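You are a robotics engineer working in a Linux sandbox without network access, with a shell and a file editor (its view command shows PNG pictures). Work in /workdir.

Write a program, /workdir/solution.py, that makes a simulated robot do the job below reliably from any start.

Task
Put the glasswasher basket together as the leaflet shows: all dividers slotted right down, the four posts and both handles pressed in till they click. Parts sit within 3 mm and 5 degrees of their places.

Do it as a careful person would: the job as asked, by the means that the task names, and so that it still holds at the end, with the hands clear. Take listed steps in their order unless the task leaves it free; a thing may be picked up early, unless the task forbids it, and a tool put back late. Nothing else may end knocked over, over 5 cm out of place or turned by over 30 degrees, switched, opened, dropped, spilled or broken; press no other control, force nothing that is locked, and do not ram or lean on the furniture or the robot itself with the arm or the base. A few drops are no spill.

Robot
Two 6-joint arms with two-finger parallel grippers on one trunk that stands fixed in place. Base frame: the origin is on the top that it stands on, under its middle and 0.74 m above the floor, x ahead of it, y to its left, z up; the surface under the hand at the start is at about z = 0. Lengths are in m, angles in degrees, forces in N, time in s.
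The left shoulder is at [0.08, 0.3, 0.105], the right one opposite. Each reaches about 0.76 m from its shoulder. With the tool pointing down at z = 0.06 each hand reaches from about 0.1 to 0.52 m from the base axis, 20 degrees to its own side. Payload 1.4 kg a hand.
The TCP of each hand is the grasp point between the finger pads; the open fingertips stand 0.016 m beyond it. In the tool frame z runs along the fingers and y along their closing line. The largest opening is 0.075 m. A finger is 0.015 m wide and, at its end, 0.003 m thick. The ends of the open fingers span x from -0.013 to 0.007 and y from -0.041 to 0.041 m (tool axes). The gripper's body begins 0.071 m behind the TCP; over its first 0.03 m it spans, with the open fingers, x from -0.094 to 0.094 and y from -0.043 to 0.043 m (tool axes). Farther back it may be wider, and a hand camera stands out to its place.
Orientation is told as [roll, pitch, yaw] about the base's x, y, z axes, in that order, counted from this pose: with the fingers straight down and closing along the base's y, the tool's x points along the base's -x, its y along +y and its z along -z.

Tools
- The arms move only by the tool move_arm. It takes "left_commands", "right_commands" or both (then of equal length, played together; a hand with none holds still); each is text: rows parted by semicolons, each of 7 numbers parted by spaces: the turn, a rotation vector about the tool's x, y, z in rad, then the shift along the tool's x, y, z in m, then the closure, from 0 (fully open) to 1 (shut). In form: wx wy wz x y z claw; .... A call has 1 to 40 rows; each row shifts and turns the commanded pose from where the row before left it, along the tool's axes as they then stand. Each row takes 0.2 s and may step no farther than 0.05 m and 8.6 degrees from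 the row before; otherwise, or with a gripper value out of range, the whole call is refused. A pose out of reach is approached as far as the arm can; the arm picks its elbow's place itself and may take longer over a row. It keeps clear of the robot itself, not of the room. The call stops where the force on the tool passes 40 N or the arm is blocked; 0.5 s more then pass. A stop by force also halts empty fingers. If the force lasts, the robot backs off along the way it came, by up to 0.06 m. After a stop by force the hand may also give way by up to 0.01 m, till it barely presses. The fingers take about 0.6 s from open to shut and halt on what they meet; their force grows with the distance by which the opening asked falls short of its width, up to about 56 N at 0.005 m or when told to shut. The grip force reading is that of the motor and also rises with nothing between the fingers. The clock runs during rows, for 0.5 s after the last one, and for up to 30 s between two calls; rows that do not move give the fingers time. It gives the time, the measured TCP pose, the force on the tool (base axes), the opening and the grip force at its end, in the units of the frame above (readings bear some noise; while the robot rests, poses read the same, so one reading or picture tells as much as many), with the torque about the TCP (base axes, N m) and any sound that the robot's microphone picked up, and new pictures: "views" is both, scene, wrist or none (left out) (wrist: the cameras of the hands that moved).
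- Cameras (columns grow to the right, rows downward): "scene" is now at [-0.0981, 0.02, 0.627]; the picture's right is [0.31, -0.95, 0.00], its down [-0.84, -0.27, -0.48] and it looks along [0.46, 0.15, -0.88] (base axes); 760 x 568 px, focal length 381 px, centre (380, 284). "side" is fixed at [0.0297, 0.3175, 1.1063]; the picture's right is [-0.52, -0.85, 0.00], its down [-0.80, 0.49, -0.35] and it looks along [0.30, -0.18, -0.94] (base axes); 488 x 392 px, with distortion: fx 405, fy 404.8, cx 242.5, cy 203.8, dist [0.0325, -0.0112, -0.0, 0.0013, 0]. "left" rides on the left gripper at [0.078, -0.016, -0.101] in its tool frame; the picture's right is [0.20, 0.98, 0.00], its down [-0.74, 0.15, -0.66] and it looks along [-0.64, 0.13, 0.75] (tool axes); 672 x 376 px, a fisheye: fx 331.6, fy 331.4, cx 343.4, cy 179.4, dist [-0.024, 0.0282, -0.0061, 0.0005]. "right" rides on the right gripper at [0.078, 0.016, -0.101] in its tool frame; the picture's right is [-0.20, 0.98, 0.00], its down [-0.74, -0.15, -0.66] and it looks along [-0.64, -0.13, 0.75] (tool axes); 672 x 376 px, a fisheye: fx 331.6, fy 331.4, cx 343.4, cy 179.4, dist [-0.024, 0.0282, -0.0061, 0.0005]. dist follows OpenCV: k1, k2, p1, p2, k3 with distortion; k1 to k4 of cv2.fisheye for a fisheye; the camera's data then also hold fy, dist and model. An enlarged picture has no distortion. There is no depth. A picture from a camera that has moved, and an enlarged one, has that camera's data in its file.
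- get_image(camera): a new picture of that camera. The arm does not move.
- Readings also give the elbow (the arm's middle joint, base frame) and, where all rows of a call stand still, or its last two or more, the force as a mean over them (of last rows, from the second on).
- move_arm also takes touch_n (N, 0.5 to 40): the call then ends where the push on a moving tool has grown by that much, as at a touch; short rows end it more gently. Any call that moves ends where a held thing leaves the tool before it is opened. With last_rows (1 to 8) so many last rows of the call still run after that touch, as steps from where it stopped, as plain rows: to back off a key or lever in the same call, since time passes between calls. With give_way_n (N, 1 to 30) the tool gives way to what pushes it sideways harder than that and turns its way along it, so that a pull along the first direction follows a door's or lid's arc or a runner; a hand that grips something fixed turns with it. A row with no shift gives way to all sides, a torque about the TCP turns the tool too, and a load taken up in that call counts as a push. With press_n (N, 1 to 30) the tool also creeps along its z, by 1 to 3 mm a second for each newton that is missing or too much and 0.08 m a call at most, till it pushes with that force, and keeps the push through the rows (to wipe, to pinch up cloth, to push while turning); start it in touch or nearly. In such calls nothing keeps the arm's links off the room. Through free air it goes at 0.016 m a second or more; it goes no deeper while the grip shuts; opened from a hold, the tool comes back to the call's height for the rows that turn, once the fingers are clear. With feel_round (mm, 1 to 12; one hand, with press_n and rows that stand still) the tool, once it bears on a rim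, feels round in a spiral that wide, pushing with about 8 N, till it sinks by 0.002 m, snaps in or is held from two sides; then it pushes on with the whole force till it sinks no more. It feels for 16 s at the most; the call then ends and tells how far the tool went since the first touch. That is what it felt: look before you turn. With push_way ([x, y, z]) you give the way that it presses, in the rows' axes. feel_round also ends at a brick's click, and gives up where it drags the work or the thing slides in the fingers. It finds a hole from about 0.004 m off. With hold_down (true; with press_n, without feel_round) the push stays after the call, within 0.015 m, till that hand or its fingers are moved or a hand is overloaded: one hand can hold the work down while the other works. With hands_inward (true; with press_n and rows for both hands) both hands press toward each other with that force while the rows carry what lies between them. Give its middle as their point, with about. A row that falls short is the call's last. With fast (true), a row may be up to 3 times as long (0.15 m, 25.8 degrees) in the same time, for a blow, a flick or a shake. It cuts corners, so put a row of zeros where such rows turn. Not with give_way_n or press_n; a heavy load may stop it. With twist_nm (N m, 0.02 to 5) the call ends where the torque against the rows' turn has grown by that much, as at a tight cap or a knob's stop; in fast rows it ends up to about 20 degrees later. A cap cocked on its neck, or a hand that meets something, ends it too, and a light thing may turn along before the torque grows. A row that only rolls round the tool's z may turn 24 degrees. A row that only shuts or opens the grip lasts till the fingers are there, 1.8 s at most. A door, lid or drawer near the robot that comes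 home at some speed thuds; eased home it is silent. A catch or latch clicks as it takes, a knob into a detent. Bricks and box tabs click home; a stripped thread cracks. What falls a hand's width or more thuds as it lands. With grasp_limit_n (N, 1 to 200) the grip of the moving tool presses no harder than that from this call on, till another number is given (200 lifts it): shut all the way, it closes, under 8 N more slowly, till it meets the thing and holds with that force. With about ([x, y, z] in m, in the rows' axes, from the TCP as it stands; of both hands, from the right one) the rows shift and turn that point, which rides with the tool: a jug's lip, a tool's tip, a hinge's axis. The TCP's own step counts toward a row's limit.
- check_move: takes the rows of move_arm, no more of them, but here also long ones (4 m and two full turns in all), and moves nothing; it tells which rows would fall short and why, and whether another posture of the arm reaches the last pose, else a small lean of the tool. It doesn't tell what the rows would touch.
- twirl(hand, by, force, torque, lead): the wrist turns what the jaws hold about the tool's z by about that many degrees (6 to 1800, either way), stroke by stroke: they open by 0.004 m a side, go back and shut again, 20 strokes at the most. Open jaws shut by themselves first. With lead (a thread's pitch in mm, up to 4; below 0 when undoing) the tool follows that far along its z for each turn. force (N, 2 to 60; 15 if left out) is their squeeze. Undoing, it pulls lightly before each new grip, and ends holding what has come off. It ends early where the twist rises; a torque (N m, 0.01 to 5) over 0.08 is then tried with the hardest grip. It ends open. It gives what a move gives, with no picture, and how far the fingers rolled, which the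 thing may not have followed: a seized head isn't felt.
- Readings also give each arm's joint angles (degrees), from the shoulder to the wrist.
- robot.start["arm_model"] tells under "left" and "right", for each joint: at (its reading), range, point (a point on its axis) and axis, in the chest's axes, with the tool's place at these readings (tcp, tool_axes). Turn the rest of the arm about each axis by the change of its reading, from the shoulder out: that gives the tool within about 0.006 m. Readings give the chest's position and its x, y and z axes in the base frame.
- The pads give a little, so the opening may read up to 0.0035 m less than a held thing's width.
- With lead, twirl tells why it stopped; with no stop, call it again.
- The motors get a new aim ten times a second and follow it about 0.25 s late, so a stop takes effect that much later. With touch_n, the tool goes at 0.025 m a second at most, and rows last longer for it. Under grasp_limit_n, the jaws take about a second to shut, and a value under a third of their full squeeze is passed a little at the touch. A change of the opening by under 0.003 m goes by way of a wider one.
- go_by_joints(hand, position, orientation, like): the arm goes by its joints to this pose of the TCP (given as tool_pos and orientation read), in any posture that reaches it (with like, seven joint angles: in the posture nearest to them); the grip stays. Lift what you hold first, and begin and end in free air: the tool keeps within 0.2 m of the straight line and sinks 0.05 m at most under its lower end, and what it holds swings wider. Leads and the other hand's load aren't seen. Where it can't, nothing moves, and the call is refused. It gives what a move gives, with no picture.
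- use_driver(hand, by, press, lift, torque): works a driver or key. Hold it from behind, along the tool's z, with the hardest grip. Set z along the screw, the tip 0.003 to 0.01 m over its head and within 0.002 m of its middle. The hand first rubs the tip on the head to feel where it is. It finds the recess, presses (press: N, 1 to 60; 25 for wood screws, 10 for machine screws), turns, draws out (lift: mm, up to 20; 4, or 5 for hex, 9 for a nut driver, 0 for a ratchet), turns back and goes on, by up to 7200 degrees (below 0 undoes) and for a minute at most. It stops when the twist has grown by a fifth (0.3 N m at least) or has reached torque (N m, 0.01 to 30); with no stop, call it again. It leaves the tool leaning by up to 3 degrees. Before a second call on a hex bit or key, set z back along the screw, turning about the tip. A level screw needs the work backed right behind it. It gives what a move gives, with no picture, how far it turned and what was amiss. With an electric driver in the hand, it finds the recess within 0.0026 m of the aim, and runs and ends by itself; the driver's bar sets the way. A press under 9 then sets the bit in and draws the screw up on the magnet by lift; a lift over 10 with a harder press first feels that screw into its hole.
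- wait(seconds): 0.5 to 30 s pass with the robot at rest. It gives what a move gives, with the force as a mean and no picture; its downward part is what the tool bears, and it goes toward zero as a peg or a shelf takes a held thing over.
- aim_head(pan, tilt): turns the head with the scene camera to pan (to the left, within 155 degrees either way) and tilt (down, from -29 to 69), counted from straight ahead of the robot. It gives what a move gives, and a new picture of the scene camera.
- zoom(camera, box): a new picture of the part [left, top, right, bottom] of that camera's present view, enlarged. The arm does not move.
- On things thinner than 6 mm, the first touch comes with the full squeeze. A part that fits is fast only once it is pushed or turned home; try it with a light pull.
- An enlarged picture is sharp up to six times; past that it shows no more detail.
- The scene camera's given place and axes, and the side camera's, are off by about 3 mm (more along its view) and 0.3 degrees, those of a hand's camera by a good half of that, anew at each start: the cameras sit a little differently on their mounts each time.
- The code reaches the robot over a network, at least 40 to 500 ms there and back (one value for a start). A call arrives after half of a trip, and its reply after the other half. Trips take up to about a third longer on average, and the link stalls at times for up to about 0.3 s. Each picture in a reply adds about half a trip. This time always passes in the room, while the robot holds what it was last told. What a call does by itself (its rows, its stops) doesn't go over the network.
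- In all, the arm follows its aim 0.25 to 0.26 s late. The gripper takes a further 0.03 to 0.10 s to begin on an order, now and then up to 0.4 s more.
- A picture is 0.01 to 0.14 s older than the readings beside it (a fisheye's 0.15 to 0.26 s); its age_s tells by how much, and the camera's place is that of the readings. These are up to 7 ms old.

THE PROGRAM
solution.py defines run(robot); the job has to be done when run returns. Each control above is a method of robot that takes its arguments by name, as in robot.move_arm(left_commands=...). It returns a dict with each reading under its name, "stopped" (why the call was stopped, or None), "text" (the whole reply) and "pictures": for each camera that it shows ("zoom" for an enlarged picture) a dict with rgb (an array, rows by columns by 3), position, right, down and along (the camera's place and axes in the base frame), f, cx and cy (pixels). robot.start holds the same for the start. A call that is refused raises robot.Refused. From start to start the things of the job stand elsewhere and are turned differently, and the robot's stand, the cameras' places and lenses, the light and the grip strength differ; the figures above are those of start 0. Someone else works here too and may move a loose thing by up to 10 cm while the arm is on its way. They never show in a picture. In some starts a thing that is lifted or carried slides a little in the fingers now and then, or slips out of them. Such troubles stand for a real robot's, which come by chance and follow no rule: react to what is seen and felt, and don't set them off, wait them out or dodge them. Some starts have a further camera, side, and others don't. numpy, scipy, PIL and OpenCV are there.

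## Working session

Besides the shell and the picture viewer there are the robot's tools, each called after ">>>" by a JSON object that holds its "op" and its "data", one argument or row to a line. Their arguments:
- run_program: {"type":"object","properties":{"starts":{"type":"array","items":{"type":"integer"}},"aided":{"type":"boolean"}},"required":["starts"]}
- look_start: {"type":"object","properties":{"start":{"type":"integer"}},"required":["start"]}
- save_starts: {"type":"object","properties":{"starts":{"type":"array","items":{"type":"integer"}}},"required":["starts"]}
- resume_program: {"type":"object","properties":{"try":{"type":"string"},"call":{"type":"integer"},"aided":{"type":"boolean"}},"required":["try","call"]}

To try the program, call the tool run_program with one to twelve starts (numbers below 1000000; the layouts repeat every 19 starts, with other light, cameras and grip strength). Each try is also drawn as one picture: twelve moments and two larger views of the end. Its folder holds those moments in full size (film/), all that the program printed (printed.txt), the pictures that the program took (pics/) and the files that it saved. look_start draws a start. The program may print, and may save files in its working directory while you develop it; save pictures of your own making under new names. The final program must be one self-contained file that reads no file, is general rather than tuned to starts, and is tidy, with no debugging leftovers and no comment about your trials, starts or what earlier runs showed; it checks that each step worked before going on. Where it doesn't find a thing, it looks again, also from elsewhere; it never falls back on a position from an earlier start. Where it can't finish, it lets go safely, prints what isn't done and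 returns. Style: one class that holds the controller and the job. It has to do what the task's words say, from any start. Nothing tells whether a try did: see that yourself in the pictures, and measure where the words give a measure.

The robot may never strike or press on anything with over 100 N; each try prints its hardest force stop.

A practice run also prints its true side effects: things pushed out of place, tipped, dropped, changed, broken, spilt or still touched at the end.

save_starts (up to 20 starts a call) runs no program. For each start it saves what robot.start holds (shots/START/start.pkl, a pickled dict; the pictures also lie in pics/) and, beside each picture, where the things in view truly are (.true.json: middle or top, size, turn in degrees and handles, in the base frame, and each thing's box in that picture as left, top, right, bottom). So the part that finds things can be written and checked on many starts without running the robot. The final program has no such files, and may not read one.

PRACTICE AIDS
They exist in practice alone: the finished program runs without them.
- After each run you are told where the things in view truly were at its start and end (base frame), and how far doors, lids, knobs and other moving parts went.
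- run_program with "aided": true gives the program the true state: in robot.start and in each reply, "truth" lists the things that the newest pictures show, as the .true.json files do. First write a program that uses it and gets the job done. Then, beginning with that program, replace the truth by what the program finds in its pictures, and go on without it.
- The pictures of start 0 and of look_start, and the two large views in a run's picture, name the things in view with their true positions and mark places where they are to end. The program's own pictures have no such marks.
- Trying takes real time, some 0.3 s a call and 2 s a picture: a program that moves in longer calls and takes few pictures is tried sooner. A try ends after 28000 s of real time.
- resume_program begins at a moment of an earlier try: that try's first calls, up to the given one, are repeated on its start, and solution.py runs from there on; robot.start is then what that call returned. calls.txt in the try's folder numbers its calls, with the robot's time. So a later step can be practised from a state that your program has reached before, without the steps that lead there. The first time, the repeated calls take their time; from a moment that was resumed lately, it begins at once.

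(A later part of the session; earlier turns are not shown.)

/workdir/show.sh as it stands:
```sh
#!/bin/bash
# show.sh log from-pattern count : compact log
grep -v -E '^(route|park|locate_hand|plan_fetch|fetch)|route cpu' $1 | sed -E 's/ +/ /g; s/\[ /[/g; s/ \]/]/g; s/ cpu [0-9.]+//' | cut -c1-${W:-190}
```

View /tmp/m.png

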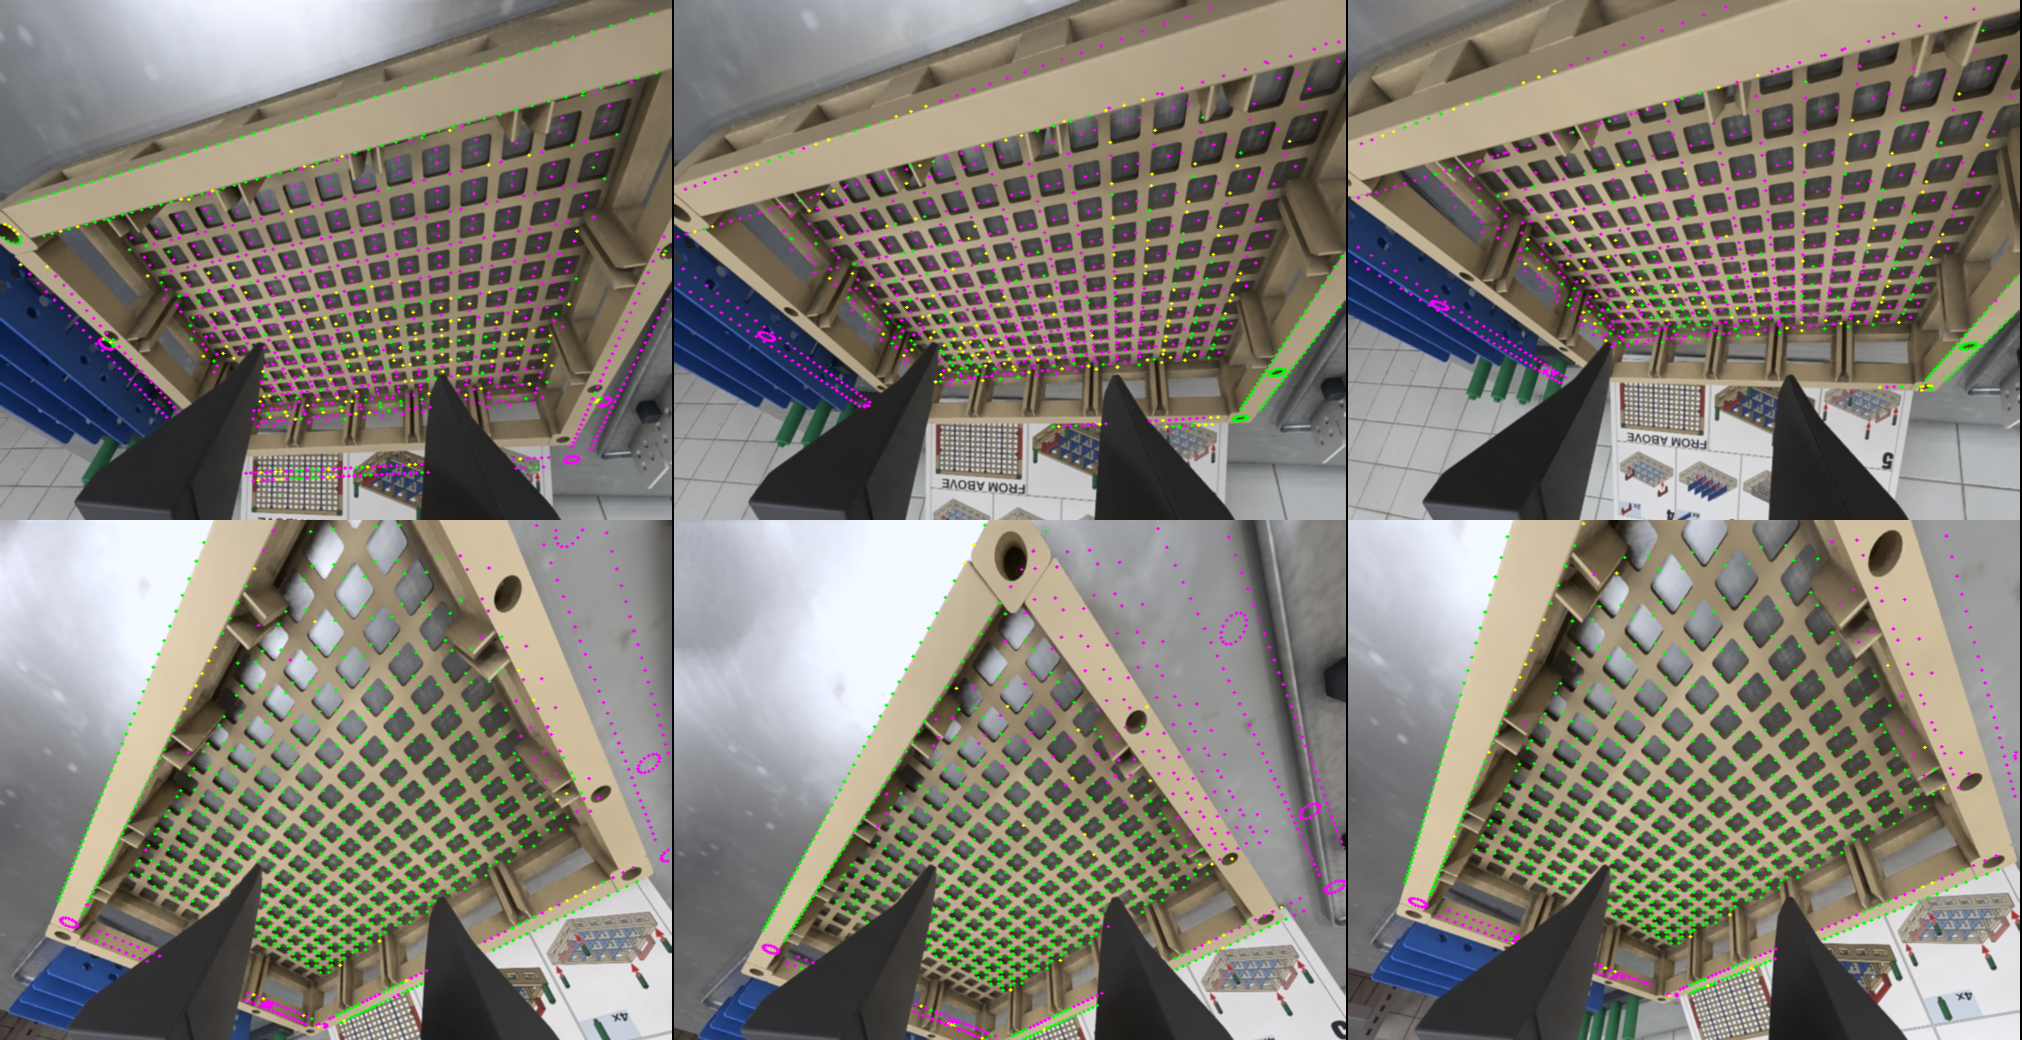

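```bash
cd /workdir && W=200 ./show.sh runs/013_start2/log.txt | grep -v -E '^ *(File|\^|~|r =|self\.|try|raise)' | sed -n '8,175p'
```

```text
 fit 3 rack q=0.80 [0.8] [1020] [0.1 -0. -0.8 2.8 4.8 -1.4]
 fit 4 rack q=0.95 [0.95] [1318] [-0.4 -0.1 -0.3 2.6 -4.5 -1.]
calibrate #14 left
 #15 l t=26 n=20 p [259.2 58.8 161.3] lag [-0.39 0.01 -1.3] [1.01 0.19 0.12] F [-1.9, 2.6, -0.9] w 0.0753 q [50. 9. 86. 74. 90. -0.] 
 fit 5 basket q=0.94 [0.94] [393] [1.4 0.2 0.2 5.1 0.6 -1.4]
 hand [-1.37 0.21 -0.23] [-2.84 4.48 0.45]
 #17 l t=31 n=18 p [302.6 315.3 377.1] lag [0.04 0.22 2.45] [0.25 -1.04 -0.22] F [0.8, -1.8, 0.6] w 0.0753 q [-7. -45. 105. 41. 84. -1.] 
calibrate #17 right
 #18 r t=36 n=19 p [258.6 -65. 159.6] lag [-0.37 0.88 0.4] [-0.57 0.1 0.08] F [1.6, -1.5, -1.2] w 0.0753 q [50. 8. 87. 74. 90. -0.] 
 fit 6 basket q=0.48 [0.48] [375] [-0.6 -2.7 2.4 13.6 -3.2 -2.9]
 #20 r t=39 n=5 p [234.8 -92.8 158.7] lag [-2.32 -1.93 1.3] [-0.2 -0.09 -0.01] F [0.4, 0.6, 0.4] w 0.0753 q [50. 0. 96. 74. 90. -0.] 
 fit 7 basket q=0.49 [0.49] [365] [-0.5 -2.7 2.4 13.2 -2.4 -2.8]
 #22 r t=43 n=5 p [257.4 -64.7 158.] lag [0.83 0.58 2.] [0.31 -0.88 0.06] F [1.8, 0.7, 0.9] w 0.0753 q [50. -0. 97. 64. 90. 0.] 
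 fit 8 basket q=0.95 [0.95] [317] [-0.4 -2.6 2.2 -4. 11.4 -1.]
 hand [0.37 -2.58 -2.24] [-6.47 9.97 2.31]
 #24 r t=48 n=17 p [306.6 -329.8 373.1] lag [-0.33 -0.17 4.59] [-0.43 -1.26 0.15] F [0.3, 2.1, -0.2] w 0.0753 q [-16. -42. 102. 44. 75. -6.] 
 fit 9 rack q=0.84 [0.84] [1021] [0.2 -0. -0. 0.1 0.2 -1.5]
 plan left (0,53,20) cost 2.5 [396.1 300.22 4.16] to [0. -42.2 6.]
 #26 l t=53 n=14 p [394.7 296.5 107.6] lag [-4.39 0.02 -5.65] [0.85 1.8 -0.4] F [-0.1, 0.3, 1.1] w 0.0288 q [1. 3. 106. 49. 89. -5.] 
 fit 10 long d q=0.78 [0.78] [589] [0.6 -0.4 -0.1 -2.3 -0.3 -1.5]
 hand [-1.98 -0.16 -0.16] [-1.28 3.97 2.68]
 #28 l t=55 n=3 p [384.8 297.7 81.2] lag [-1.23 -0.22 -4.92] [0.76 0.54 -0.59] F [0.1, -0.4, 0.7] w 0.0288 q [1. 5. 109. 47. 90. -5.] 
 #29 l t=56 n=1 p [387.6 297.4 80.2] lag [-0.47 -0.56 -3.5] [0.57 0.11 -0.33] F [0.2, 0.8, 0.1] w 0.0288 q [1. 5. 110. 46. 90. -5.] 
 #30 l t=58 n=1 p [387.8 297.4 80.2] lag [0.14 -0.83 -2.44] [0.45 -0.17 -0.15] F [0.2, 0.3, 0.5] w 0.0288 q [1. 5. 110. 46. 90. -5.] 
 #31 l t=59 n=1 p [388.4 296.3 79.1] lag [0.2 0. -0.28] [0.25 -0.28 0.19] F [0.9, 0.6, 1.2] w 0.0288 q [2. 5. 110. 46. 90. -5.] 
 fit 11 long d q=0.75 [0.75] [554] [0. 0.1 0.1 -0. -0.2 0.4]
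 hand [-2.01 -0.07 -0.22] [-1.13 3.75 2.27]
 #33 l t=61 n=3 p [397.8 296.1 60.1] lag [-0.34 0.34 -5.45] [0.12 0.28 0.57] F [0.0, 1.3, 2.2] w 0.0288 q [2. 7. 112. 40. 90. -5.] 
 #34 l t=62 n=1 p [396.8 295.8 55.5] lag [0.03 0.83 -5.54] [0.2 0.15 0.42] F [-0.6, -0.3, 0.5] w 0.0288 q [2. 7. 112. 40. 90. -5.] 
 #35 l t=64 n=0 p [397. 296.6 54.7] lag [-0.17 0.03 -4.74] [0.22 0.25 0.32] F [0.2, 0.5, 1.1] w 0.0030 q [1. 7. 113. 40. 90. -5.] 
 #36 l t=66 n=4 p [394.5 297.1 70.5] lag [2.33 -0.47 9.46] [0.06 -1.14 0.22] F [0.4, 0.4, -2.9] w 0.0030 q [1. 7. 109. 45. 90. -5.] 
install #36 left
 #38 l t=84 n=77 p [266.2 -5.9 151.1] lag [3.67 0.6 -3.93] [0.5 -0.09 1.01] F [0.4, 0.1, 0.6] w 0.0030 q [55. 14. 82. 68. 80. -36.] 
enter #38 left [-0. -42.2 6.]
 fit 12 basket q=0.98 [0.98] [378] [-0. -0. 0. 0. -0. 0.]
 fit 13 long d q=0.92 [0.94 0.9 0.93] [342, 67, 219] [-0.2 0.7 0.3 -0.5 -1. 0.6] [-0.5 0.2 0.2 0.8 -1.4 -1.3]
 hand [-1.41 0.35 -0.52] [-3.89 3.82 0.05]
 #41 l t=89 n=16 p [271.9 -5.1 131.6] lag [0.32 -0.82 5.01] [-1.08 -0.13 0.2] F [1.1, -3.2, 0.5] w 0.0030 q [54. 16. 84. 65. 79. -36.] 
 fit 14 basket q=1.00 [1.] [369] [0. -0. -0. 0. 0. -0.]
 fit 15 long d q=0.94 [0.94 0.92 0.95] [339, 66, 196] [-0.1 0.2 -0. 0.4 0.6 0.5] [-0.1 0.1 0. -0.2 -0.2 -0.4]
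 hand [-1.26 0.44 -0.48] [-3.32 4.03 -0.61]
 * align [[-2.2, 0.3, 76.7], [-2.3, -0.4, 69.0]] [-0.1, 1.3, -0.1]
 #44 l t=94 n=12 p [271.8 -5.1 130.5] lag [0.34 -1.76 4.33] [-1.49 -0.34 0.09] F [2.9, -3.4, 0.7] w 0.0030 q [54. 15. 86. 64. 78. -36.] 
 fit 16 basket q=1.00 [1.] [369] [0. -0. 0. 0. 0. -0.]
 fit 17 long d q=0.94 [0.96 0.91 0.94] [340, 67, 191] [-0. 0. -0. 0.1 0.1 -0.] [0.1 -0.1 -0. -0. 0. -0.]
 hand [-1.24 0.44 -0.46] [-3.22 4.16 -0.61]
 * align [[-1.6, -0.5, 72.9], [-1.6, 0.0, 70.6]] [-0.3, 0.4, 0.1]
 #47 l t=99 n=14 p [271.8 -5.5 117.3] lag [0.23 -2.31 2.95] [-1.39 -0.42 0.04] F [1.9, -2.9, 0.8] w 0.0030 q [54. 15. 89. 60. 78. -36.] 
 fit 18 basket q=1.00 [1.] [377] [0. 0. -0. -0. -0.1 0.]
 fit 19 long d q=0.93 [0.94 0.92 0.94] [333, 66, 164] [-0. -0. -0. 0.1 0.1 -0.1] [-0. -0. -0. 0. -0. 0.3]
 hand [-1.23 0.43 -0.46] [-3.1 4.32 -0.57]
 * align [[-0.9, -0.2, 58.1], [-0.9, 0.4, 58.4]] [-0.1, -0.0, 0.1]
slot_down #49 left [-0. -42.2 6.]
 #50 l t=102 n=4 p [271.3 -5.2 98.8] lag [0.73 -2.61 3.22] [-1.18 -0.33 0.01] F [1.9, -2.5, 0.4] w 0.0030 q [54. 15. 94. 56. 78. -36.] 
 fit 20 basket q=0.99 [0.99] [377] [0. 0. 0. 0. 0. 0.]
 fit 21 long d q=0.92 [0.93 0.88 0.94] [319, 69, 140] [0. -0. -0. 0.3 -0. 0.1] [0. -0. 0.1 -0.1 0.2 -0.1]
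 hand [-1.25 0.42 -0.45] [-3.09 4.62 -0.75]
 * align [[-1.2, -0.2, 38.8], [-1.2, -0.1, 40.6]] [-0.0, -0.3, 0.0]
 #53 l t=105 n=8 p [271.3 -6.2 83.7] lag [0.75 -2.83 -1.44] [-0.41 -0.1 0.09] F [-0.9, -1.4, 0.2] w 0.0030 q [54. 15. 97. 51. 78. -36.] 
 #54 l t=108 n=7 p [271. -6.9 61.8] lag [1.05 -2.13 -7.17] [0. 0.17 0.09] F [1.3, -1.8, 2.9] w 0.0030 q [54. 15. 102. 46. 78. -36.] 
 * down 0.0027
release #54 left
 #55 l t=109 n=1 p [271. -6.7 62.] lag [0. -0.2 -0.2] [-0. -0. -0.] F [0.1, -0.5, -0.2] w 0.0030 q [54. 15. 102. 46. 78. -36.] 
 #56 l t=111 n=0 p [270.9 -6.8 62.] lag [0.1 -0.1 -0.2] [-0. -0. -0.] F [1.0, -0.2, 0.0] w 0.0157 q [54. 15. 102. 46. 78. -36.] 
 #57 l t=113 n=4 p [270.9 -6.8 93.5] lag [0.1 -0.1 8.3] [-0.82 -0.54 0.11] F [-0.6, -0.6, -1.9] w 0.0157 q [54. 15. 94. 54. 78. -36.] 
 #58 l t=120 n=30 p [301.6 317.5 376.] lag [-0.67 -1.25 1.73] [-0.26 -0.66 0.13] F [0.6, -1.5, 2.8] w 0.0157 q [-9. -46. 106. 40. 82. -2.] 
inspect #58 long divider [0. -42.2 6.]
 fit 22 basket q=0.98 [0.98] [492] [0. -0. 0. -0.1 0. -0.]
 fit 23 long d q=0.94 [0.94] [304] [0.7 0. 0. 0. 0.4 0.9]
 * align inspect long divider [[0.0, 0.3, 0.9], [0.0, 0.4, 0.8]] 0.9408
 fit 24 rack q=0.90 [0.9] [783] [0.1 -0.1 0.2 0.3 -0.4 -1.7]
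 plan left (15,53,20) cost 2.2 [402.05 349.46 4.18] to [0. 42.2 6.]
 #61 l t=125 n=14 p [407.2 344.3 101.1] lag [2.26 0.43 -0.99] [0.56 0.58 -0.81] F [-3.6, 0.4, -2.0] w 0.0276 q [-8. 8. 102. 50. 86. -12.] 
 fit 25 long d q=0.87 [0.87] [445] [0.6 -0.6 -0.4 -0.9 0.2 -0.]
 hand [-1.99 -0.01 -0.05] [-0.28 3.89 2.59]
 #63 l t=127 n=2 p [409.4 345.3 83.5] lag [1.29 -0.1 -2.7] [0.9 0.39 -0.59] F [-1.9, -0.2, 0.6] w 0.0276 q [-7. 10. 103. 48. 87. -13.] 
 #64 l t=128 n=1 p [409. 345. 80.6] lag [0.97 -0.41 -1.34] [0.91 0.15 -0.38] F [1.7, 0.7, 1.1] w 0.0276 q [-7. 10. 104. 47. 87. -13.] 
 fit 26 long d q=0.87 [0.87] [426] [0.1 0.1 0. 0.2 -0. 0.4]
 hand [-2.07 0.08 -0.07] [-0.3 3.86 2.15]
 #66 l t=130 n=3 p [417.8 344.4 59.1] lag [0.26 -0.77 -5.43] [0.56 0.56 0.09] F [0.0, 0.8, 2.2] w 0.0276 q [-6. 12. 107. 42. 88. -13.] 
 #67 l t=132 n=1 p [417. 344.2 54.9] lag [0.46 -1.17 -4.87] [0.37 0.41 0.38] F [-0.3, 0.7, 0.9] w 0.0276 q [-6. 12. 107. 41. 88. -13.] 
 #68 l t=134 n=0 p [416.9 344.3 54.8] lag [0.56 -1.27 -4.77] [0.27 0.42 0.04] F [-0.2, -0.7, 2.6] w 0.0027 q [-6. 12. 107. 41. 88. -12.] 
 #69 l t=136 n=4 p [414.7 343.7 71.3] lag [2.76 -0.67 8.73] [0.39 -1. 0.04] F [-0.7, 1.3, -2.5] w 0.0027 q [-6. 12. 103. 47. 88. -12.] 
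install #69 left
 #71 l t=151 n=66 p [349.6 -24.3 150.7] lag [5.26 0.23 -3.13] [0.55 -0.68 0.09] F [-0.4, -0.5, -0.5] w 0.0026 q [47. 33. 56. 77. 77. -44.] 
enter #71 left [0. 42.2 6.]
 fit 27 basket q=0.87 [0.87] [644] [-0.1 0. 0. 0.1 0.1 -0.]
 fit 28 long d q=0.92 [0.96 0.93 0.89] [360, 67, 333] [-0.4 0.7 0.3 -1.7 -0.6 -0.4] [-0.6 0.1 0.7 0. -0.3 -0.1]
 hand [-1.32 0.34 -0.39] [-3.71 3.17 0.26]
 #74 l t=156 n=14 p [354.6 -22.6 127.2] lag [1.27 -0.22 9.19] [-1.28 -0.8 0.03] F [4.1, -4.8, 2.0] w 0.0026 q [47. 34. 59. 74. 77. -44.] 
 fit 29 basket q=0.86 [0.86] [620] [-0.1 0. -0. 0. 0. -0.1]
 fit 30 long d q=0.88 [0.94 0.91 0.79] [361, 68, 328] [-0. 0.1 -0. 0.6 0.7 0.5] [-0. 0. -0. 0.1 -0.2 -0.1]
 hand [-1.23 0.39 -0.38] [-3.03 3.55 -0.44]
 * align [[-2.0, -1.6, 72.6], [-2.1, -1.7, 64.6]] [-0.8, 1.4, -0.0]
 #77 l t=161 n=11 p [354.3 -22.7 130.7] lag [2.27 -0.7 8.48] [-1.34 -1.03 -0.05] F [4.1, -4.5, 1.4] w 0.0026 q [46. 32. 61. 73. 76. -43.] 
 fit 31 basket q=0.86 [0.86] [630] [-0.1 0. 0. -0. -0. -0.]
 fit 32 long d q=0.90 [0.96 0.91 0.82] [366, 68, 330] [0. 0. 0. 0. 0.1 -0.] [0. 0. -0.1 0.1 0.1 -0.]
 hand [-1.21 0.42 -0.41] [-2.95 3.59 -0.44]
 * align [[-0.9, -1.6, 72.0], [-0.9, -1.0, 71.3]] [-0.3, 0.1, 0.1]
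 #80 l t=165 n=10 p [355.6 -23.1 116.9] lag [1.72 -0.97 7.77] [-1.12 -0.97 -0.23] F [3.4, -3.5, 1.0] w 0.0026 q [46. 32. 65. 69. 76. -43.] 
 fit 33 basket q=0.86 [0.86] [614] [-0.1 0. -0. 0. -0. -0.]
 fit 34 long d q=0.90 [0.95 0.94 0.8] [360, 67, 315] [-0. -0. -0. 0.1 -0. -0.2] [0.1 0.1 0. -0.3 -0.3 0.3]
 hand [-1.21 0.39 -0.4] [-2.98 3.77 -0.24]
 * align [[-0.2, -0.5, 57.4], [-0.2, 0.4, 58.2]] [-0.0, -0.1, 0.1]
slot_down #82 left [0. 42.2 6.]
 #83 l t=168 n=4 p [355.1 -23.2 97.6] lag [2.22 -0.87 9.27] [-1.22 -1.07 -0.2] F [4.2, -4.0, 1.2] w 0.0026 q [46. 31. 70. 64. 76. -43.] 
 fit 35 basket q=0.86 [0.86] [569] [-0.1 0. 0. -0. 0. -0.]
 fit 36 long d q=0.87 [0.95 0.93 0.72] [347, 68, 280] [0.1 -0. -0. 0.4 0.1 0.] [-0. -0.1 0. 0.2 0.3 -0.1]
 hand [-1.28 0.42 -0.37] [-2.85 4.15 -0.43]
 * align [[-0.6, -0.5, 37.9], [-0.6, -0.0, 38.7]] [-0.2, -0.1, 0.1]
 #86 l t=171 n=8 p [354.7 -23.5 81.3] lag [2.66 -1.22 7.21] [-1.09 -1.18 -0.27] F [3.7, -3.5, 0.6] w 0.0027 q [46. 31. 74. 60. 76. -43.] 
 #87 l t=174 n=7 p [354.8 -23.4 60.9] lag [2.56 -1.32 2.58] [-0.68 -0.82 -0.21] F [1.9, -2.8, 1.2] w 0.0027 q [46. 31. 79. 55. 76. -43.] 
 * down 0.0015
release #87 left
 #88 l t=175 n=1 p [354.3 -23.6 60.7] lag [0.5 0.2 0.2] [-0. -0.09 0.03] F [1.1, 0.0, 0.0] w 0.0027 q [46. 31. 79. 55. 76. -43.] 
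 #89 l t=177 n=0 p [354.2 -23.8 61.] lag [0.6 0.4 -0.1] [-0. -0.09 0.13] F [-0.7, 0.0, -0.2] w 0.0157 q [46. 31. 79. 55. 76. -43.] 
 #90 l t=179 n=4 p [353.7 -22.6 93.4] lag [1.1 -0.8 7.5] [-0.51 -0.46 0.07] F [-0.7, -0.4, -2.4] w 0.0157 q [46. 31. 71. 64. 76. -44.] 
 #91 l t=185 n=27 p [299.4 318.4 375.8] lag [1.53 -2.15 1.93] [-0.2 -0.87 -0.15] F [0.7, -1.4, 0.7] w 0.0157 q [-10. -46. 106. 41. 82. -2.] 
inspect #91 long divider [0. 42.2 6.]
 fit 37 basket q=0.90 [0.9] [798] [-0. 0. 0. -0.1 -0. -0.]
 fit 38 long d q=0.93 [0.93] [339] [0.6 0. 0. -0.4 -0.1 0.7]
 * align inspect long divider [[-0.4, -0.2, 0.8], [-0.4, -0.0, 0.6]] 0.9292
 fit 39 rack q=0.95 [0.95] [1316] [-0.4 -0.1 0. 0.2 -0.2 -1.3]
 plan right (-18,53,40) cost 6.4 [329.11 -402.03 3.91] to [-101.4 0. 6.]
 #94 r t=190 n=13 p [302.3 -410.2 103.4] lag [-0.71 -1.33 -3.65] [-0.11 0.23 0.17] F [-0.4, 0.2, 0.3] w 0.0284 q [-32. -23. 132. 38. 71. -28.] 
 fit 40 cross q=0.89 [0.89] [888] [-0.4 -0.5 -0.7 -6.2 -14.1 -0.5]
 hand [0.97 -2.79 -1.51] [-2.14 -4.17 6.77]
 #96 r t=193 n=3 p [296. -398.4 74.3] lag [0.42 -0.39 -0.66] [-0.45 -0.32 -0.13] F [-0.2, -2.1, 1.2] w 0.0284 q [-30. -24. 139. 32. 73. -26.] 
 #97 r t=194 n=1 p [296.7 -397.1 75.4] lag [0.85 -0.77 0.93] [-0.69 -0.61 -0.24] F [0.4, -2.3, 0.1] w 0.0284 q [-29. -25. 139. 32. 73. -26.] 
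 #98 r t=196 n=1 p [297.5 -397.9 77.9] lag [0.43 -0.16 -0.24] [-0.18 -0.03 -0.09] F [0.3, -2.1, 1.5] w 0.0284 q [-29. -25. 140. 32. 73. -25.] 
 fit 41 cross q=0.84 [0.84] [748] [0.2 0. 0.2 0.1 -0.7 -0.5]
 hand [0.77 -2.84 -1.74] [-2.54 -4.91 7.09]
 #100 r t=198 n=3 p [314.9 -397.3 52.4] lag [-0.74 0.21 -2.8] [0.17 0.53 -0.25] F [-0.5, -1.0, 1.8] w 0.0284 q [-27. -20. 142. 23. 74. -24.] 
 #101 r t=199 n=1 p [314. -396.6 48.8] lag [-0.93 -0.04 -1.49] [-0.05 0.31 -0.2] F [-1.2, -1.0, 1.2] w 0.0284 q [-27. -19. 142. 23. 74. -24.] 
 #102 r t=201 n=0 p [313.6 -397.3 47.9] lag [-0.53 0.66 -0.59] [0.04 0.01 -0.14] F [-0.7, 0.4, 0.0] w 0.0024 q [-27. -19. 142. 23. 74. -24.] 
 #103 r t=203 n=4 p [310.2 -396.3 71.1] lag [2.87 -0.34 6.21] [-0.18 -0.99 -0.02] F [-0.5, 0.2, -2.6] w 0.0024 q [-27. -21. 138. 30. 75. -24.] 
install #103 right
 #105 r t=215 n=47 p [302.4 91.7 136.8] lag [0.48 -2.28 6.85] [-0.07 -0.77 0.] F [0.9, 1.3, -0.4] w 0.0024 q [67. 36. 57. 74. 127. 64.] 
enter #105 right [-101.4 -0. 6.]
 fit 42 basket q=0.85 [0.85] [467] [0.1 -0. 0. 0.1 0.1 0.1]
 fit 43 cross q=0.68 [0.56 0.67 0.82] [75, 88, 492] [1.1 0.1 1.7 4.3 0.4 0.6] [0.1 -0.4 0.3 -1.3 0.9 -0.9]
 hand [0.38 -1.75 -3.45] [-9.42 10.48 -0.83]
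 #108 r t=221 n=12 p [303.8 87.3 126.2] lag [1.54 0.62 9.08] [0.99 -0.7 -0.08] F [1.5, 6.4, 1.4] w 0.0024 q [66. 34. 62. 70. 127. 61.] 
 fit 44 basket q=0.89 [0.89] [478] [0.1 -0. -0. 0. -0. 0.1]
 fit 45 cross q=0.70 [0.58 0.69 0.83] [72, 89, 496] [0.1 -0. -0.1 -0. -0.3 -0.] [0. 0. -0.1 0.1 0.3 -0.]
 hand [0.32 -1.71 -3.35] [-9.4 10.23 -0.8]
 * align [[-1.9, -2.1, 69.9], [-1.9, -1.2, 67.6]] [-1.2, 0.5, 0.2]
 #111 r t=226 n=11 p [304.9 88.1 116.] lag [1.79 0.22 7.37] [1.35 -0.94 -0.13] F [1.0, 4.1, 0.8] w 0.0024 q [66. 34. 66. 66. 127. 61.] 
 fit 46 basket q=0.90 [0.9] [471] [0.1 -0. -0. 0. 0. 0.2]
 fit 47 cross q=0.70 [0.54 0.74 0.82] [65, 87, 514] [-0. -0. -0. -0.2 -0.2 0.1] [-0. 0.1 -0. 0. 0.3 -0.1]
 hand [0.29 -1.74 -3.34] [-9.21 10.03 -0.78]
 * align [[-0.4, -0.2, 59.1], [-0.4, 0.2, 58.3]] [-0.4, 0.2, 0.1]
slot_down #113 right [-101.4 -0. 6.]
 #114 r t=230 n=4 p [305.2 88.3 98.] lag [1.49 0.02 6.69] [1.19 -0.84 -0.05] F [1.1, 4.5, 2.3] w 0.0024 q [66. 33. 70. 62. 127. 61.] 
 fit 48 basket q=0.88 [0.88] [410] [0.1 -0. 0. -0. -0. 0.2]
 fit 49 cross q=0.72 [0.54 0.79 0.82] [52, 63, 477] [-0. -0. 0. -0.4 -0.2 -0.] [0. 0.1 0. 0.4 -0.5 -0.3]
 hand [0.28 -1.79 -3.37] [-8.89 9.81 -0.48]
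 * align [[-0.2, -0.3, 41.3], [-0.2, -0.3, 40.5]] [-0.2, 0.2, 0.0]
 #117 r t=234 n=8 p [304.9 88. 77.5] lag [1.84 0.39 6.24] [0.86 -0.93 -0.16] F [1.8, 4.9, 0.4] w 0.0024 q [66. 33. 76. 56. 127. 61.] 
 #118 r t=236 n=6 p [304.8 88.3 59.8] lag [1.94 0.09 0.48] [0.31 -0.64 -0.11] F [0.8, 2.9, 0.5] w 0.0024 q [66. 33. 80. 52. 127. 61.] 
 * down 0.0029
release #118 right
 #119 r t=238 n=1 p [304.6 88.3 59.7] lag [0.2 0. 0.1] [0. -0.1 -0.] F [-0.8, 0.0, 0.7] w 0.0024 q [66. 33. 80. 52. 127. 61.] 
 #120 r t=239 n=0 p [304.6 88.4 59.7] lag [0.2 -0.1 0.1] [0. -0.1 -0.] F [-0.8, -0.1, -0.9] w 0.0158 q [66. 33. 80. 52. 127. 61.] 
 #121 r t=241 n=4 p [304. 87.6 89.6] lag [0.8 0.7 10.2] [0.87 -0.48 -0.11] F [-0.3, -1.0, -2.2] w 0.0158 q [66. 33. 73. 60. 127. 61.] 
 #122 r t=247 n=22 p [301.6 -315.7 371.2] lag [0.74 0.61 1.71] [-0.33 -0.5 0.23] F [0.9, 2.3, 2.3] w 0.0158 q [-8. -45. 105. 42. 83. -5.] 
inspect #122 cross divider [-101.4 0. 6.]
 fit 50 basket q=0.89 [0.89] [1144] [-0. -0. -0. -0. -0.1 -0.]
```

```bash
cd /workdir && cat > brief.sh <<'E'
#!/bin/bash
# brief.sh log : only plans, notes and poor fits
awk '/^ *fit/{split($0,a,"q="); if (a[2]+0<'${Q:-0.7}') print; next} /^ *(\*|plan)|^(recover|cpu|RuntimeError|[A-Za-z]*Error)|heard|stop/{print}' $1 | sed -E 's/ +/ /g; s/\[ /[/g; s/ \]/]/g; s/ cpu [0-9.]+//' | cut -c1-${W:-150}
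E
chmod +x brief.sh; ./brief.sh runs/013_start2/log.txt | tail -32; export OMP_NUM_THREADS=1;  python3 dev/refit.py 013_start2 49 51
```

```text
 * align [[-0.2, -0.5, 57.4], [-0.2, 0.4, 58.2]] [-0.0, -0.1, 0.1]
 * align [[-0.6, -0.5, 37.9], [-0.6, -0.0, 38.7]] [-0.2, -0.1, 0.1]
 * down 0.0015
 * align inspect long divider [[-0.4, -0.2, 0.8], [-0.4, -0.0, 0.6]] 0.9292
 plan right (-18,53,40) cost 6.4 [329.11 -402.03 3.91] to [-101.4 0. 6.]
 fit 43 cross q=0.68 [0.56 0.67 0.82] [75, 88, 492] [1.1 0.1 1.7 4.3 0.4 0.6] [0.1 -0.4 0.3 -1.3 0.9 -0.9]
 * align [[-1.9, -2.1, 69.9], [-1.9, -1.2, 67.6]] [-1.2, 0.5, 0.2]
 * align [[-0.4, -0.2, 59.1], [-0.4, 0.2, 58.3]] [-0.4, 0.2, 0.1]
 * align [[-0.2, -0.3, 41.3], [-0.2, -0.3, 40.5]] [-0.2, 0.2, 0.0]
 * down 0.0029
 * align inspect cross divider [[-1.7, -0.2, 12.3], [-1.7, 0.4, 8.3]] 0.87
 * TROUBLE the cross divider is not right down
recover #123
 plan left (0,53,20) cost 5.6 [312.42 98.53 16.26] to [-101.4 0. 6.]
 * align [[-2.3, 0.5, 76.5], [-2.3, 1.3, 73.7]] [0.7, 0.7, 0.2]
 * align [[-0.8, 0.9, 69.8], [-0.8, 1.4, 69.0]] [-0.0, 0.2, 0.1]
 * align [[0.3, 0.5, 58.0], [0.3, 0.5, 58.4]] [-0.2, -0.1, -0.0]
 * align [[0.3, 0.6, 39.6], [0.3, 0.4, 40.6]] [-0.4, -0.2, -0.0]
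 * down 0.0006
 * align inspect cross divider [[-1.3, -0.5, 10.3], [-1.4, 0.2, 6.2]] 0.8889
 * TROUBLE the cross divider is not right down
recover #155
 plan left (0,53,20) cost 5.8 [312.75 97.57 14.36] to [-101.4 0. 6.]
 * align [[0.0, 0.4, 76.7], [0.0, 2.2, 73.5]] [0.9, 0.8, 0.4]
 * align [[-0.2, 1.3, 70.4], [-0.2, 1.2, 70.1]] [0.1, 0.1, -0.0]
 * align [[-0.7, 0.4, 58.2], [-0.7, 0.0, 57.9]] [-0.2, 0.1, -0.1]
 * align [[-0.5, 0.3, 40.4], [-0.5, 0.0, 40.5]] [-0.3, -0.0, -0.1]
 * down 0.0027
 * align inspect cross divider [[-1.5, -0.0, 9.0], [-1.5, 0.1, 9.2]] 0.8854
 * TROUBLE the cross divider is not right down
RuntimeError: the cross divider is not right down
cpu 17 real 873
49 0.7186705677271715 0.7186705677271715 [0.54 0.79 0.82]
51 0.7956989247311828 0.7956989247311828 [0.8]
```

View /tmp/m.png

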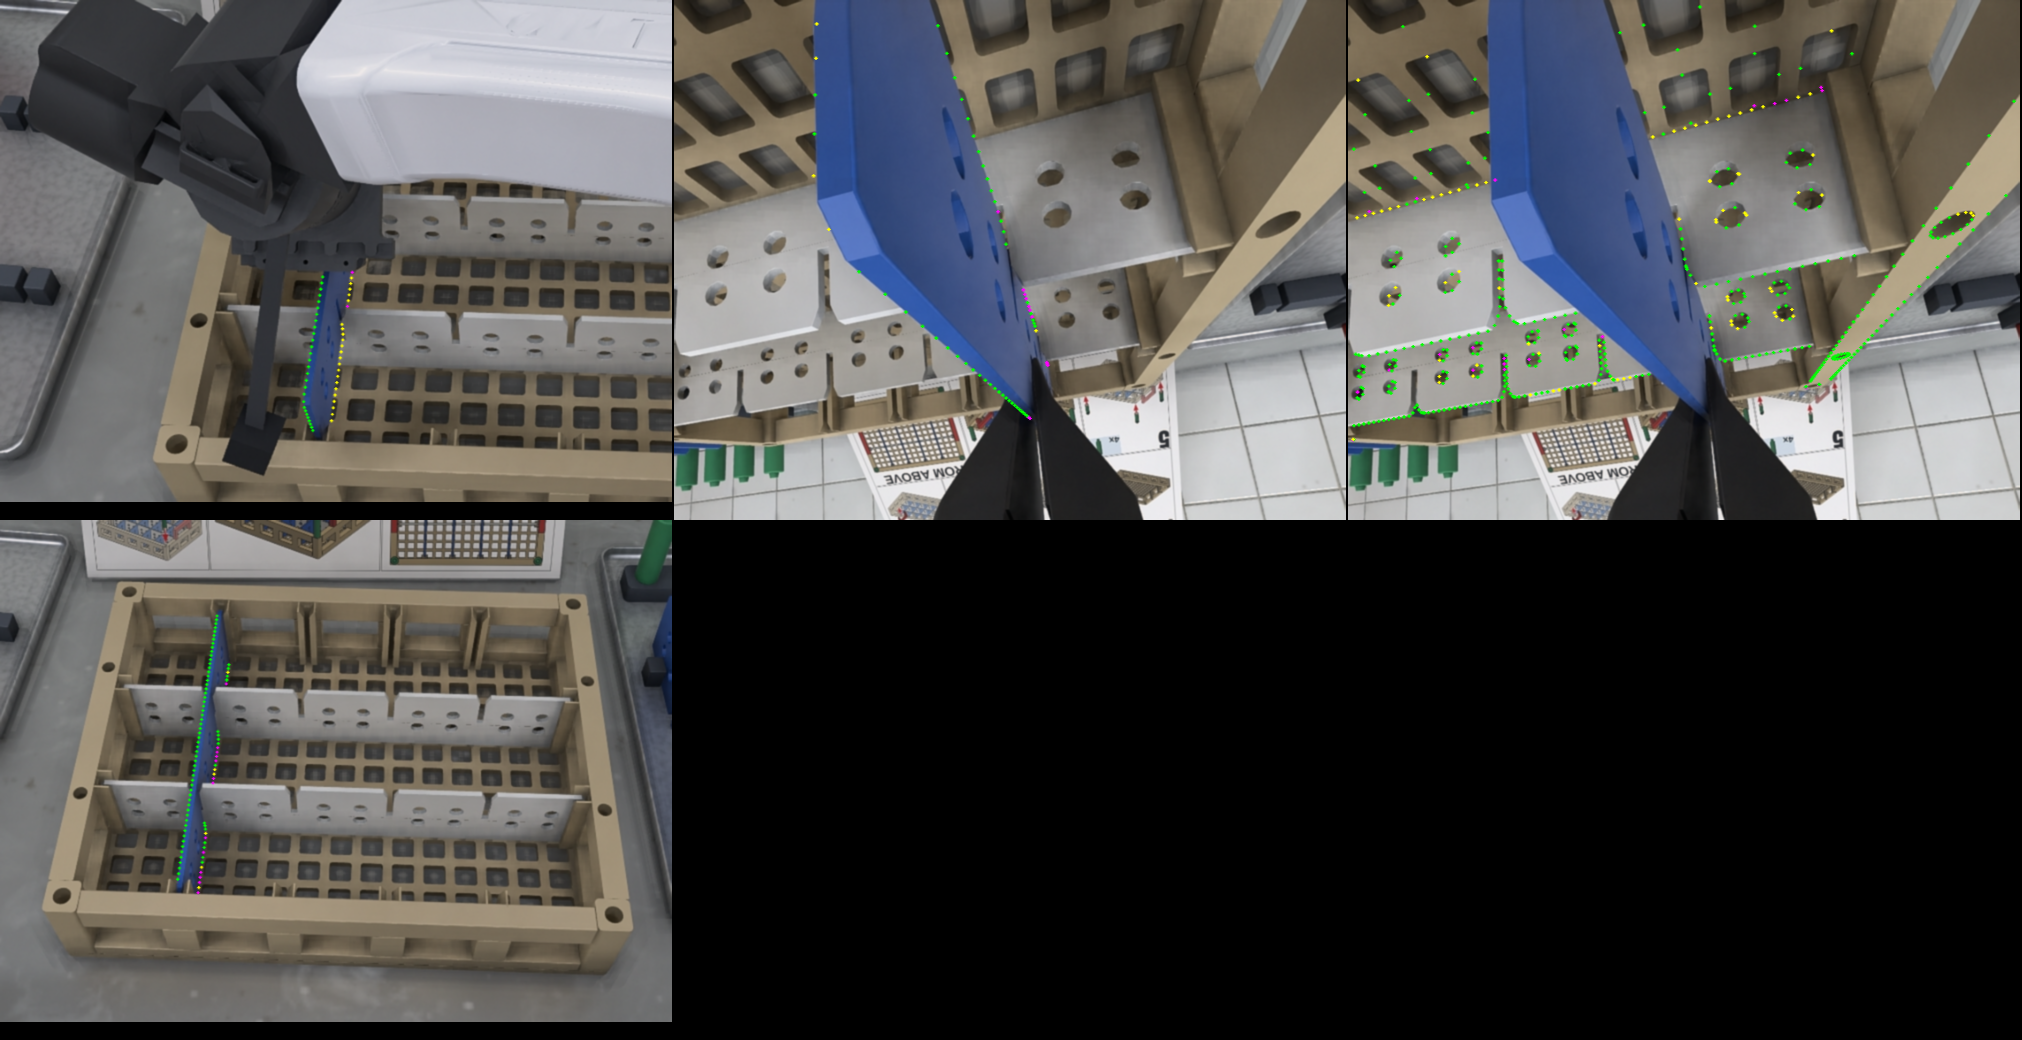

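```bash
cd /workdir && ./brief.sh runs/013_start5/log.txt | tail -62
```

```text
 * align [[-0.8, -0.6, 71.8], [-0.8, 0.0, 71.0]] [0.1, 0.1, 0.1]
 * align [[0.7, -0.1, 60.5], [0.7, -0.1, 61.3]] [0.0, -0.1, -0.0]
 * align [[0.4, -0.3, 36.5], [0.4, -0.5, 37.3]] [0.0, -0.1, -0.0]
 * down 0.0031
 * align inspect long divider [[0.4, -0.3, 1.1], [0.4, -0.4, 0.3]] 0.9099
 plan left (0,53,20) cost 2.5 [351.64 340.38 4.18] to [0. -42.2 6.]
 * align [[-1.3, -1.4, 77.6], [-1.4, -1.9, 70.1]] [-0.7, 1.3, -0.1]
 * align [[-1.0, -1.5, 70.2], [-1.1, -1.3, 69.2]] [0.1, 0.2, 0.0]
 * align [[0.5, -0.2, 56.8], [0.5, 0.1, 57.1]] [-0.1, -0.1, 0.1]
 * align [[0.4, -0.1, 40.7], [0.4, 0.3, 41.6]] [-0.0, -0.2, 0.1]
 * down 0.0021
 * align inspect long divider [[-0.8, 0.2, 0.4], [-0.8, 0.1, 0.9]] 0.8878
 plan right (-18,53,30) cost 5.9 [302.45 -406.73 3.91] to [-101.4 0. 6.]
 * align [[2.9, -12.4, 88.5], [1.4, 12.3, 99.9]] [-1.6, -2.7, 5.7]
 * align [[1.8, -15.0, 80.7], [0.3, 10.0, 90.4]] [-2.7, -2.4, 5.8]
 * align [[1.6, -15.0, 86.5], [0.1, 9.7, 97.2]] [-2.1, -2.6, 5.7]
 * align [[1.5, -15.4, 93.0], [-0.1, 9.4, 106.1]] [-1.6, -3.1, 5.7]
 * align [[-1.3, -17.6, 90.6], [-2.9, 8.0, 102.4]] [-2.1, -2.9, 5.9]
 * align [[-2.1, -18.1, 91.6], [-3.8, 7.9, 103.4]] [-2.3, -2.9, 6.0]
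 * align [[-2.6, -18.8, 81.9], [-4.5, 7.7, 95.9]] [-1.7, -3.4, 6.1]
 * align [[-4.1, -20.5, 112.7], [-6.1, 5.6, 129.4]] [-0.1, -3.9, 6.1]
 * align [[1.8, -22.4, 58.3], [-0.1, 5.3, 71.8]] [-1.7, -3.2, 6.4]
 * align [[-6.7, -20.6, 116.8], [-8.8, 6.9, 134.0]] [0.3, -4.0, 6.4]
 * align [[8.6, -22.7, 56.5], [6.6, 5.3, 70.0]] [-1.4, -3.2, 6.5]
 * align [[-9.9, -24.4, 125.7], [-12.1, 3.7, 142.2]] [0.5, -3.8, 6.6]
 * align [[13.9, -17.9, 59.7], [11.7, 10.9, 75.8]] [-0.6, -3.8, 6.7]
 * align [[-17.6, -28.7, 128.8], [-20.0, 1.2, 144.4]] [0.3, -3.6, 7.0]
 * align [[13.1, -12.7, 75.5], [10.4, 17.0, 96.8]] [1.4, -4.9, 7.0]
 * TROUBLE the cross divider does not go in
recover #154
 * align [[106.9, -170.5, 130.5], [-52.2, 39.4, 224.9]] [-5.5, -31.9, 61.6]
 * align [[23.6, -68.3, 125.3], [-11.5, 45.4, 180.7]] [-4.0, -14.6, 27.3]
 fit 80 cross q=0.65 [0.57 0.56 0.83] [104, 72, 231] [0.2 0.1 -0.1 1.2 0.9 1.2] [-0.8 -0.4 0.1 1.7 -0.3 2.1]
 * align [[50.3, -9.7, 97.0], [13.8, 105.7, 154.4]] [-3.3, -14.9, 27.9]
 fit 82 cross q=0.59 [0.47 0.51 0.79] [110, 74, 257] [0.5 0. -0.1 0.5 0.9 1.4] [-0.8 1.1 -0.4 0.2 -0.1 -1.3]
 fit 83 cross q=0.68 [0.5 0.72 0.81] [80, 79, 256] [0.1 0. -0. 0.5 -0.1 0.6] [-0. 6.1 0.3 0.4 -0.7 3.4]
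 * align [[16.6, -14.4, 126.2], [-14.3, 100.4, 158.7]] [-4.5, -9.0, 27.6]
 fit 85 cross q=0.66 [0.43 0.73 0.82] [92, 82, 276] [-0. -0. -0.1 0.2 0.6 -0.9] [0.1 0.1 -0. -0.2 -0.1 -0.2]
 * align [[-10.2, -23.0, 147.6], [-42.1, 93.3, 181.7]] [-4.3, -9.4, 28.0]
 * align [[-23.4, -12.6, 148.7], [-56.4, 104.1, 187.7]] [-2.6, -10.2, 28.2]
 * align [[-50.1, 18.6, 117.7], [-84.0, 136.3, 158.8]] [-2.5, -10.7, 28.5]
 * align [[-87.9, -19.3, 105.4], [-121.5, 100.8, 137.0]] [-3.8, -8.7, 29.0]
 * align [[-105.2, -70.6, 107.1], [-139.3, 49.6, 141.3]] [-2.8, -9.1, 29.1]
 * align [[-112.8, -84.0, 83.1], [-147.0, 36.4, 117.4]] [-2.9, -9.1, 29.2]
 * align [[-98.5, -120.4, 81.6], [-133.6, 0.1, 120.0]] [-2.4, -10.0, 29.3]
 * align [[-67.6, -131.3, 54.1], [-105.6, -9.5, 103.3]] [-0.8, -12.3, 29.8]
 * align [[-23.5, -153.6, 64.9], [-59.3, -29.9, 96.8]] [-2.6, -8.5, 30.1]
 fit 103 cross q=0.51 [0.58 0.32 0.66] [26, 87, 395] [-0.3 0.1 -0.1 0.4 1.4 -0.4] [-0.1 0.3 0.5 -0.9 -1.9 -0.8]
 * align [[-3.8, -141.9, 64.7], [-37.5, -17.9, 72.4]] [-3.3, -2.8, 30.2]
 * align [[-5.3, -151.2, 66.0], [-38.2, -28.5, 71.3]] [-3.1, -2.1, 29.9]
 * TROUBLE the cross divider does not go in
recover #242
 * align [[-38.2, -351.5, 117.6], [-140.8, -174.8, 210.9]] [10.6, -20.5, 50.4]
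 * align [[-42.4, -116.3, 193.5], [-53.7, -50.2, 226.2]] [0.3, -7.7, 15.6]
 fit 115 cross q=0.65 [0.47 0.65 0.84] [66, 91, 208] [-0.4 0. -0.4 1.4 -3.8 1.] [0. 0. -0.4 -0. 0.7 -0.2]
 * align [[13.9, -21.1, 38.8], [1.2, 49.9, 71.5]] [-1.2, -7.9, 16.7]
 fit 116 basket q=0.24 [0.24] [719] [0. 0. 3.1 -6.8 -9.7 -0.2]
 fit 117 cross q=0.45 [0.74 0.48 0.13] [54, 97, 256] [0.2 1.7 -0.9 -3.7 2.8 2.3] [1.5 0.2 0.4 -0.6 -0.7 1.]
 fit 118 cross q=0.47 [0.73 0.56 0.12] [59, 97, 255] [0.3 1.5 -0.9 -3. 3.1 2.4] [1.2 0.1 0.7 -1.5 -1.2 2.]
 * TROUBLE the cross divider and the basket are not seen as they should be
RuntimeError: the cross divider and the basket are not seen as they should be
cpu 20 real 1444
```

```bash
cd /workdir && ./brief.sh runs/013_start7/log.txt | tail -52
```

```text
 plan left (15,53,20) cost 2.3 [396.58 245.01 4.2] to [0. -42.2 6.]
 * align [[14.4, 5.4, 100.4], [14.1, 9.7, 113.1]] [3.1, -2.1, 0.8]
 * align [[13.9, 5.1, 100.8], [13.6, 9.5, 112.9]] [3.0, -2.1, 0.8]
 * align [[8.3, 1.8, 101.4], [8.3, 6.3, 105.7]] [2.2, -0.7, 0.8]
 * align [[-4.9, -6.1, 100.1], [-5.2, -1.6, 87.2]] [0.5, 2.2, 0.8]
 * align [[-5.6, -6.4, 97.8], [-5.8, -1.8, 87.3]] [0.7, 1.8, 0.8]
 * align [[-6.1, -3.8, 71.4], [-6.3, 1.6, 61.0]] [0.8, 1.8, 0.9]
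 * align [[-7.3, -5.0, 88.7], [-7.5, 0.2, 79.4]] [0.9, 1.6, 0.9]
 * align [[-10.2, -0.6, 67.5], [-10.3, 5.0, 59.4]] [1.2, 1.4, 1.0]
 * align [[-8.9, -6.1, 92.9], [-9.0, -1.4, 85.8]] [1.2, 1.2, 0.8]
 * align [[-13.1, -2.0, 67.0], [-13.2, 4.3, 62.1]] [1.5, 0.8, 1.1]
 * align [[-10.3, -8.9, 106.4], [-10.4, -3.8, 102.4]] [1.6, 0.7, 0.9]
 * align [[-20.1, 1.0, 67.7], [-20.9, 9.8, 45.7]] [2.0, 3.8, 1.4]
 * align [[-12.9, -11.5, 134.5], [-13.6, -5.6, 113.2]] [1.7, 3.7, 1.0]
 * align [[-36.2, 8.6, 71.6], [-40.6, 20.8, 18.4]] [2.4, 9.2, 1.9]
 * align [[24.6, 17.1, 50.8], [23.5, -4.2, 68.0]] [2.1, -3.0, -3.6]
 * TROUBLE the long divider does not go in
recover #125
 * align [[-68.7, -55.4, 248.8], [-77.5, 11.1, 211.2]] [18.8, 8.4, 10.3]
 * align [[-148.8, 106.2, 71.6], [-154.0, 163.6, 60.9]] [23.4, 3.8, 9.4]
 * align [[2.1, -24.9, 0.0], [1.8, -9.6, 0.1]] [-0.6, -0.0, 2.6]
 * align [[-0.8, -32.0, 16.9], [-1.8, -12.4, 0.2]] [0.8, 2.9, 3.3]
 * align [[-2.6, -47.5, 52.9], [-4.5, -40.7, 18.0]] [-0.4, 6.0, 1.2]
 * align [[-6.4, -34.1, 71.5], [-8.0, -45.1, 41.0]] [-0.7, 5.3, -1.9]
 * align [[-6.0, -9.2, 92.3], [-6.8, -28.7, 81.5]] [0.8, 1.8, -3.4]
 * align [[-1.2, 4.8, 105.6], [-1.6, -8.7, 112.9]] [1.7, -1.3, -2.3]
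 * align [[1.8, 6.3, 106.5], [1.6, 6.7, 117.7]] [1.1, -1.9, 0.1]
 * align [[1.1, 0.1, 103.1], [0.9, 7.5, 110.2]] [0.1, -1.2, 1.3]
 * align [[-2.0, -2.6, 102.1], [-2.0, 3.6, 99.7]] [-0.5, 0.4, 1.0]
 * align [[-1.3, -3.8, 103.8], [-1.3, -1.4, 99.1]] [-0.5, 0.8, 0.4]
 * align [[0.3, -0.6, 104.7], [0.2, -3.3, 100.0]] [-0.1, 0.8, -0.5]
 * align [[-0.1, 0.7, 102.2], [-0.1, -2.1, 97.5]] [-0.1, 0.8, -0.5]
 * align [[1.0, 2.5, 101.9], [0.9, -2.3, 100.2]] [-0.0, 0.3, -0.8]
 * TROUBLE the long divider does not go in
recover #178
 * align [[-193.5, -32.4, 193.5], [-228.8, 107.1, 139.6]] [36.9, 17.4, 20.8]
 * align [[-10.8, 3.8, 75.8], [-11.4, 3.7, 55.3]] [-0.4, 3.5, -0.0]
 * align [[0.4, 2.6, 78.3], [0.0, -8.5, 68.1]] [0.2, 1.7, -1.9]
 * align [[1.8, 5.3, 78.4], [1.7, -4.5, 74.6]] [0.8, 0.6, -1.7]
 * align [[1.2, 6.8, 76.8], [1.2, 0.2, 77.5]] [0.6, -0.1, -1.1]
 * align [[-4.3, 15.3, 61.4], [-4.4, 11.2, 65.4]] [0.4, -0.7, -0.7]
 * align [[6.4, 9.0, 56.4], [6.2, 7.5, 67.0]] [0.5, -1.8, -0.3]
 * align [[4.8, 8.7, 55.5], [4.6, 8.0, 66.1]] [0.8, -1.8, -0.1]
 * align [[-0.1, 9.0, 49.9], [-0.1, 12.1, 53.0]] [1.3, -0.5, 0.5]
 * align [[-2.6, 8.8, 40.6], [-2.7, 15.7, 44.1]] [0.4, -0.6, 1.2]
 * down 0.0094
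 fit 114 basket q=0.37 [0.37] [840] [0.1 0.1 -1.6 -7.6 2.2 -0.3]
 fit 115 long d q=0.14 [0.14] [314] [0.8 0.2 -0.2 -1.9 -0.7 -4.6]
 * align inspect long divider [[-1.6, -0.0, 18.1], [-1.8, -0.4, 5.3]] 0.2056
 * TROUBLE the long divider is not right down
RuntimeError: the long divider is not right down
cpu 14 real 979
```

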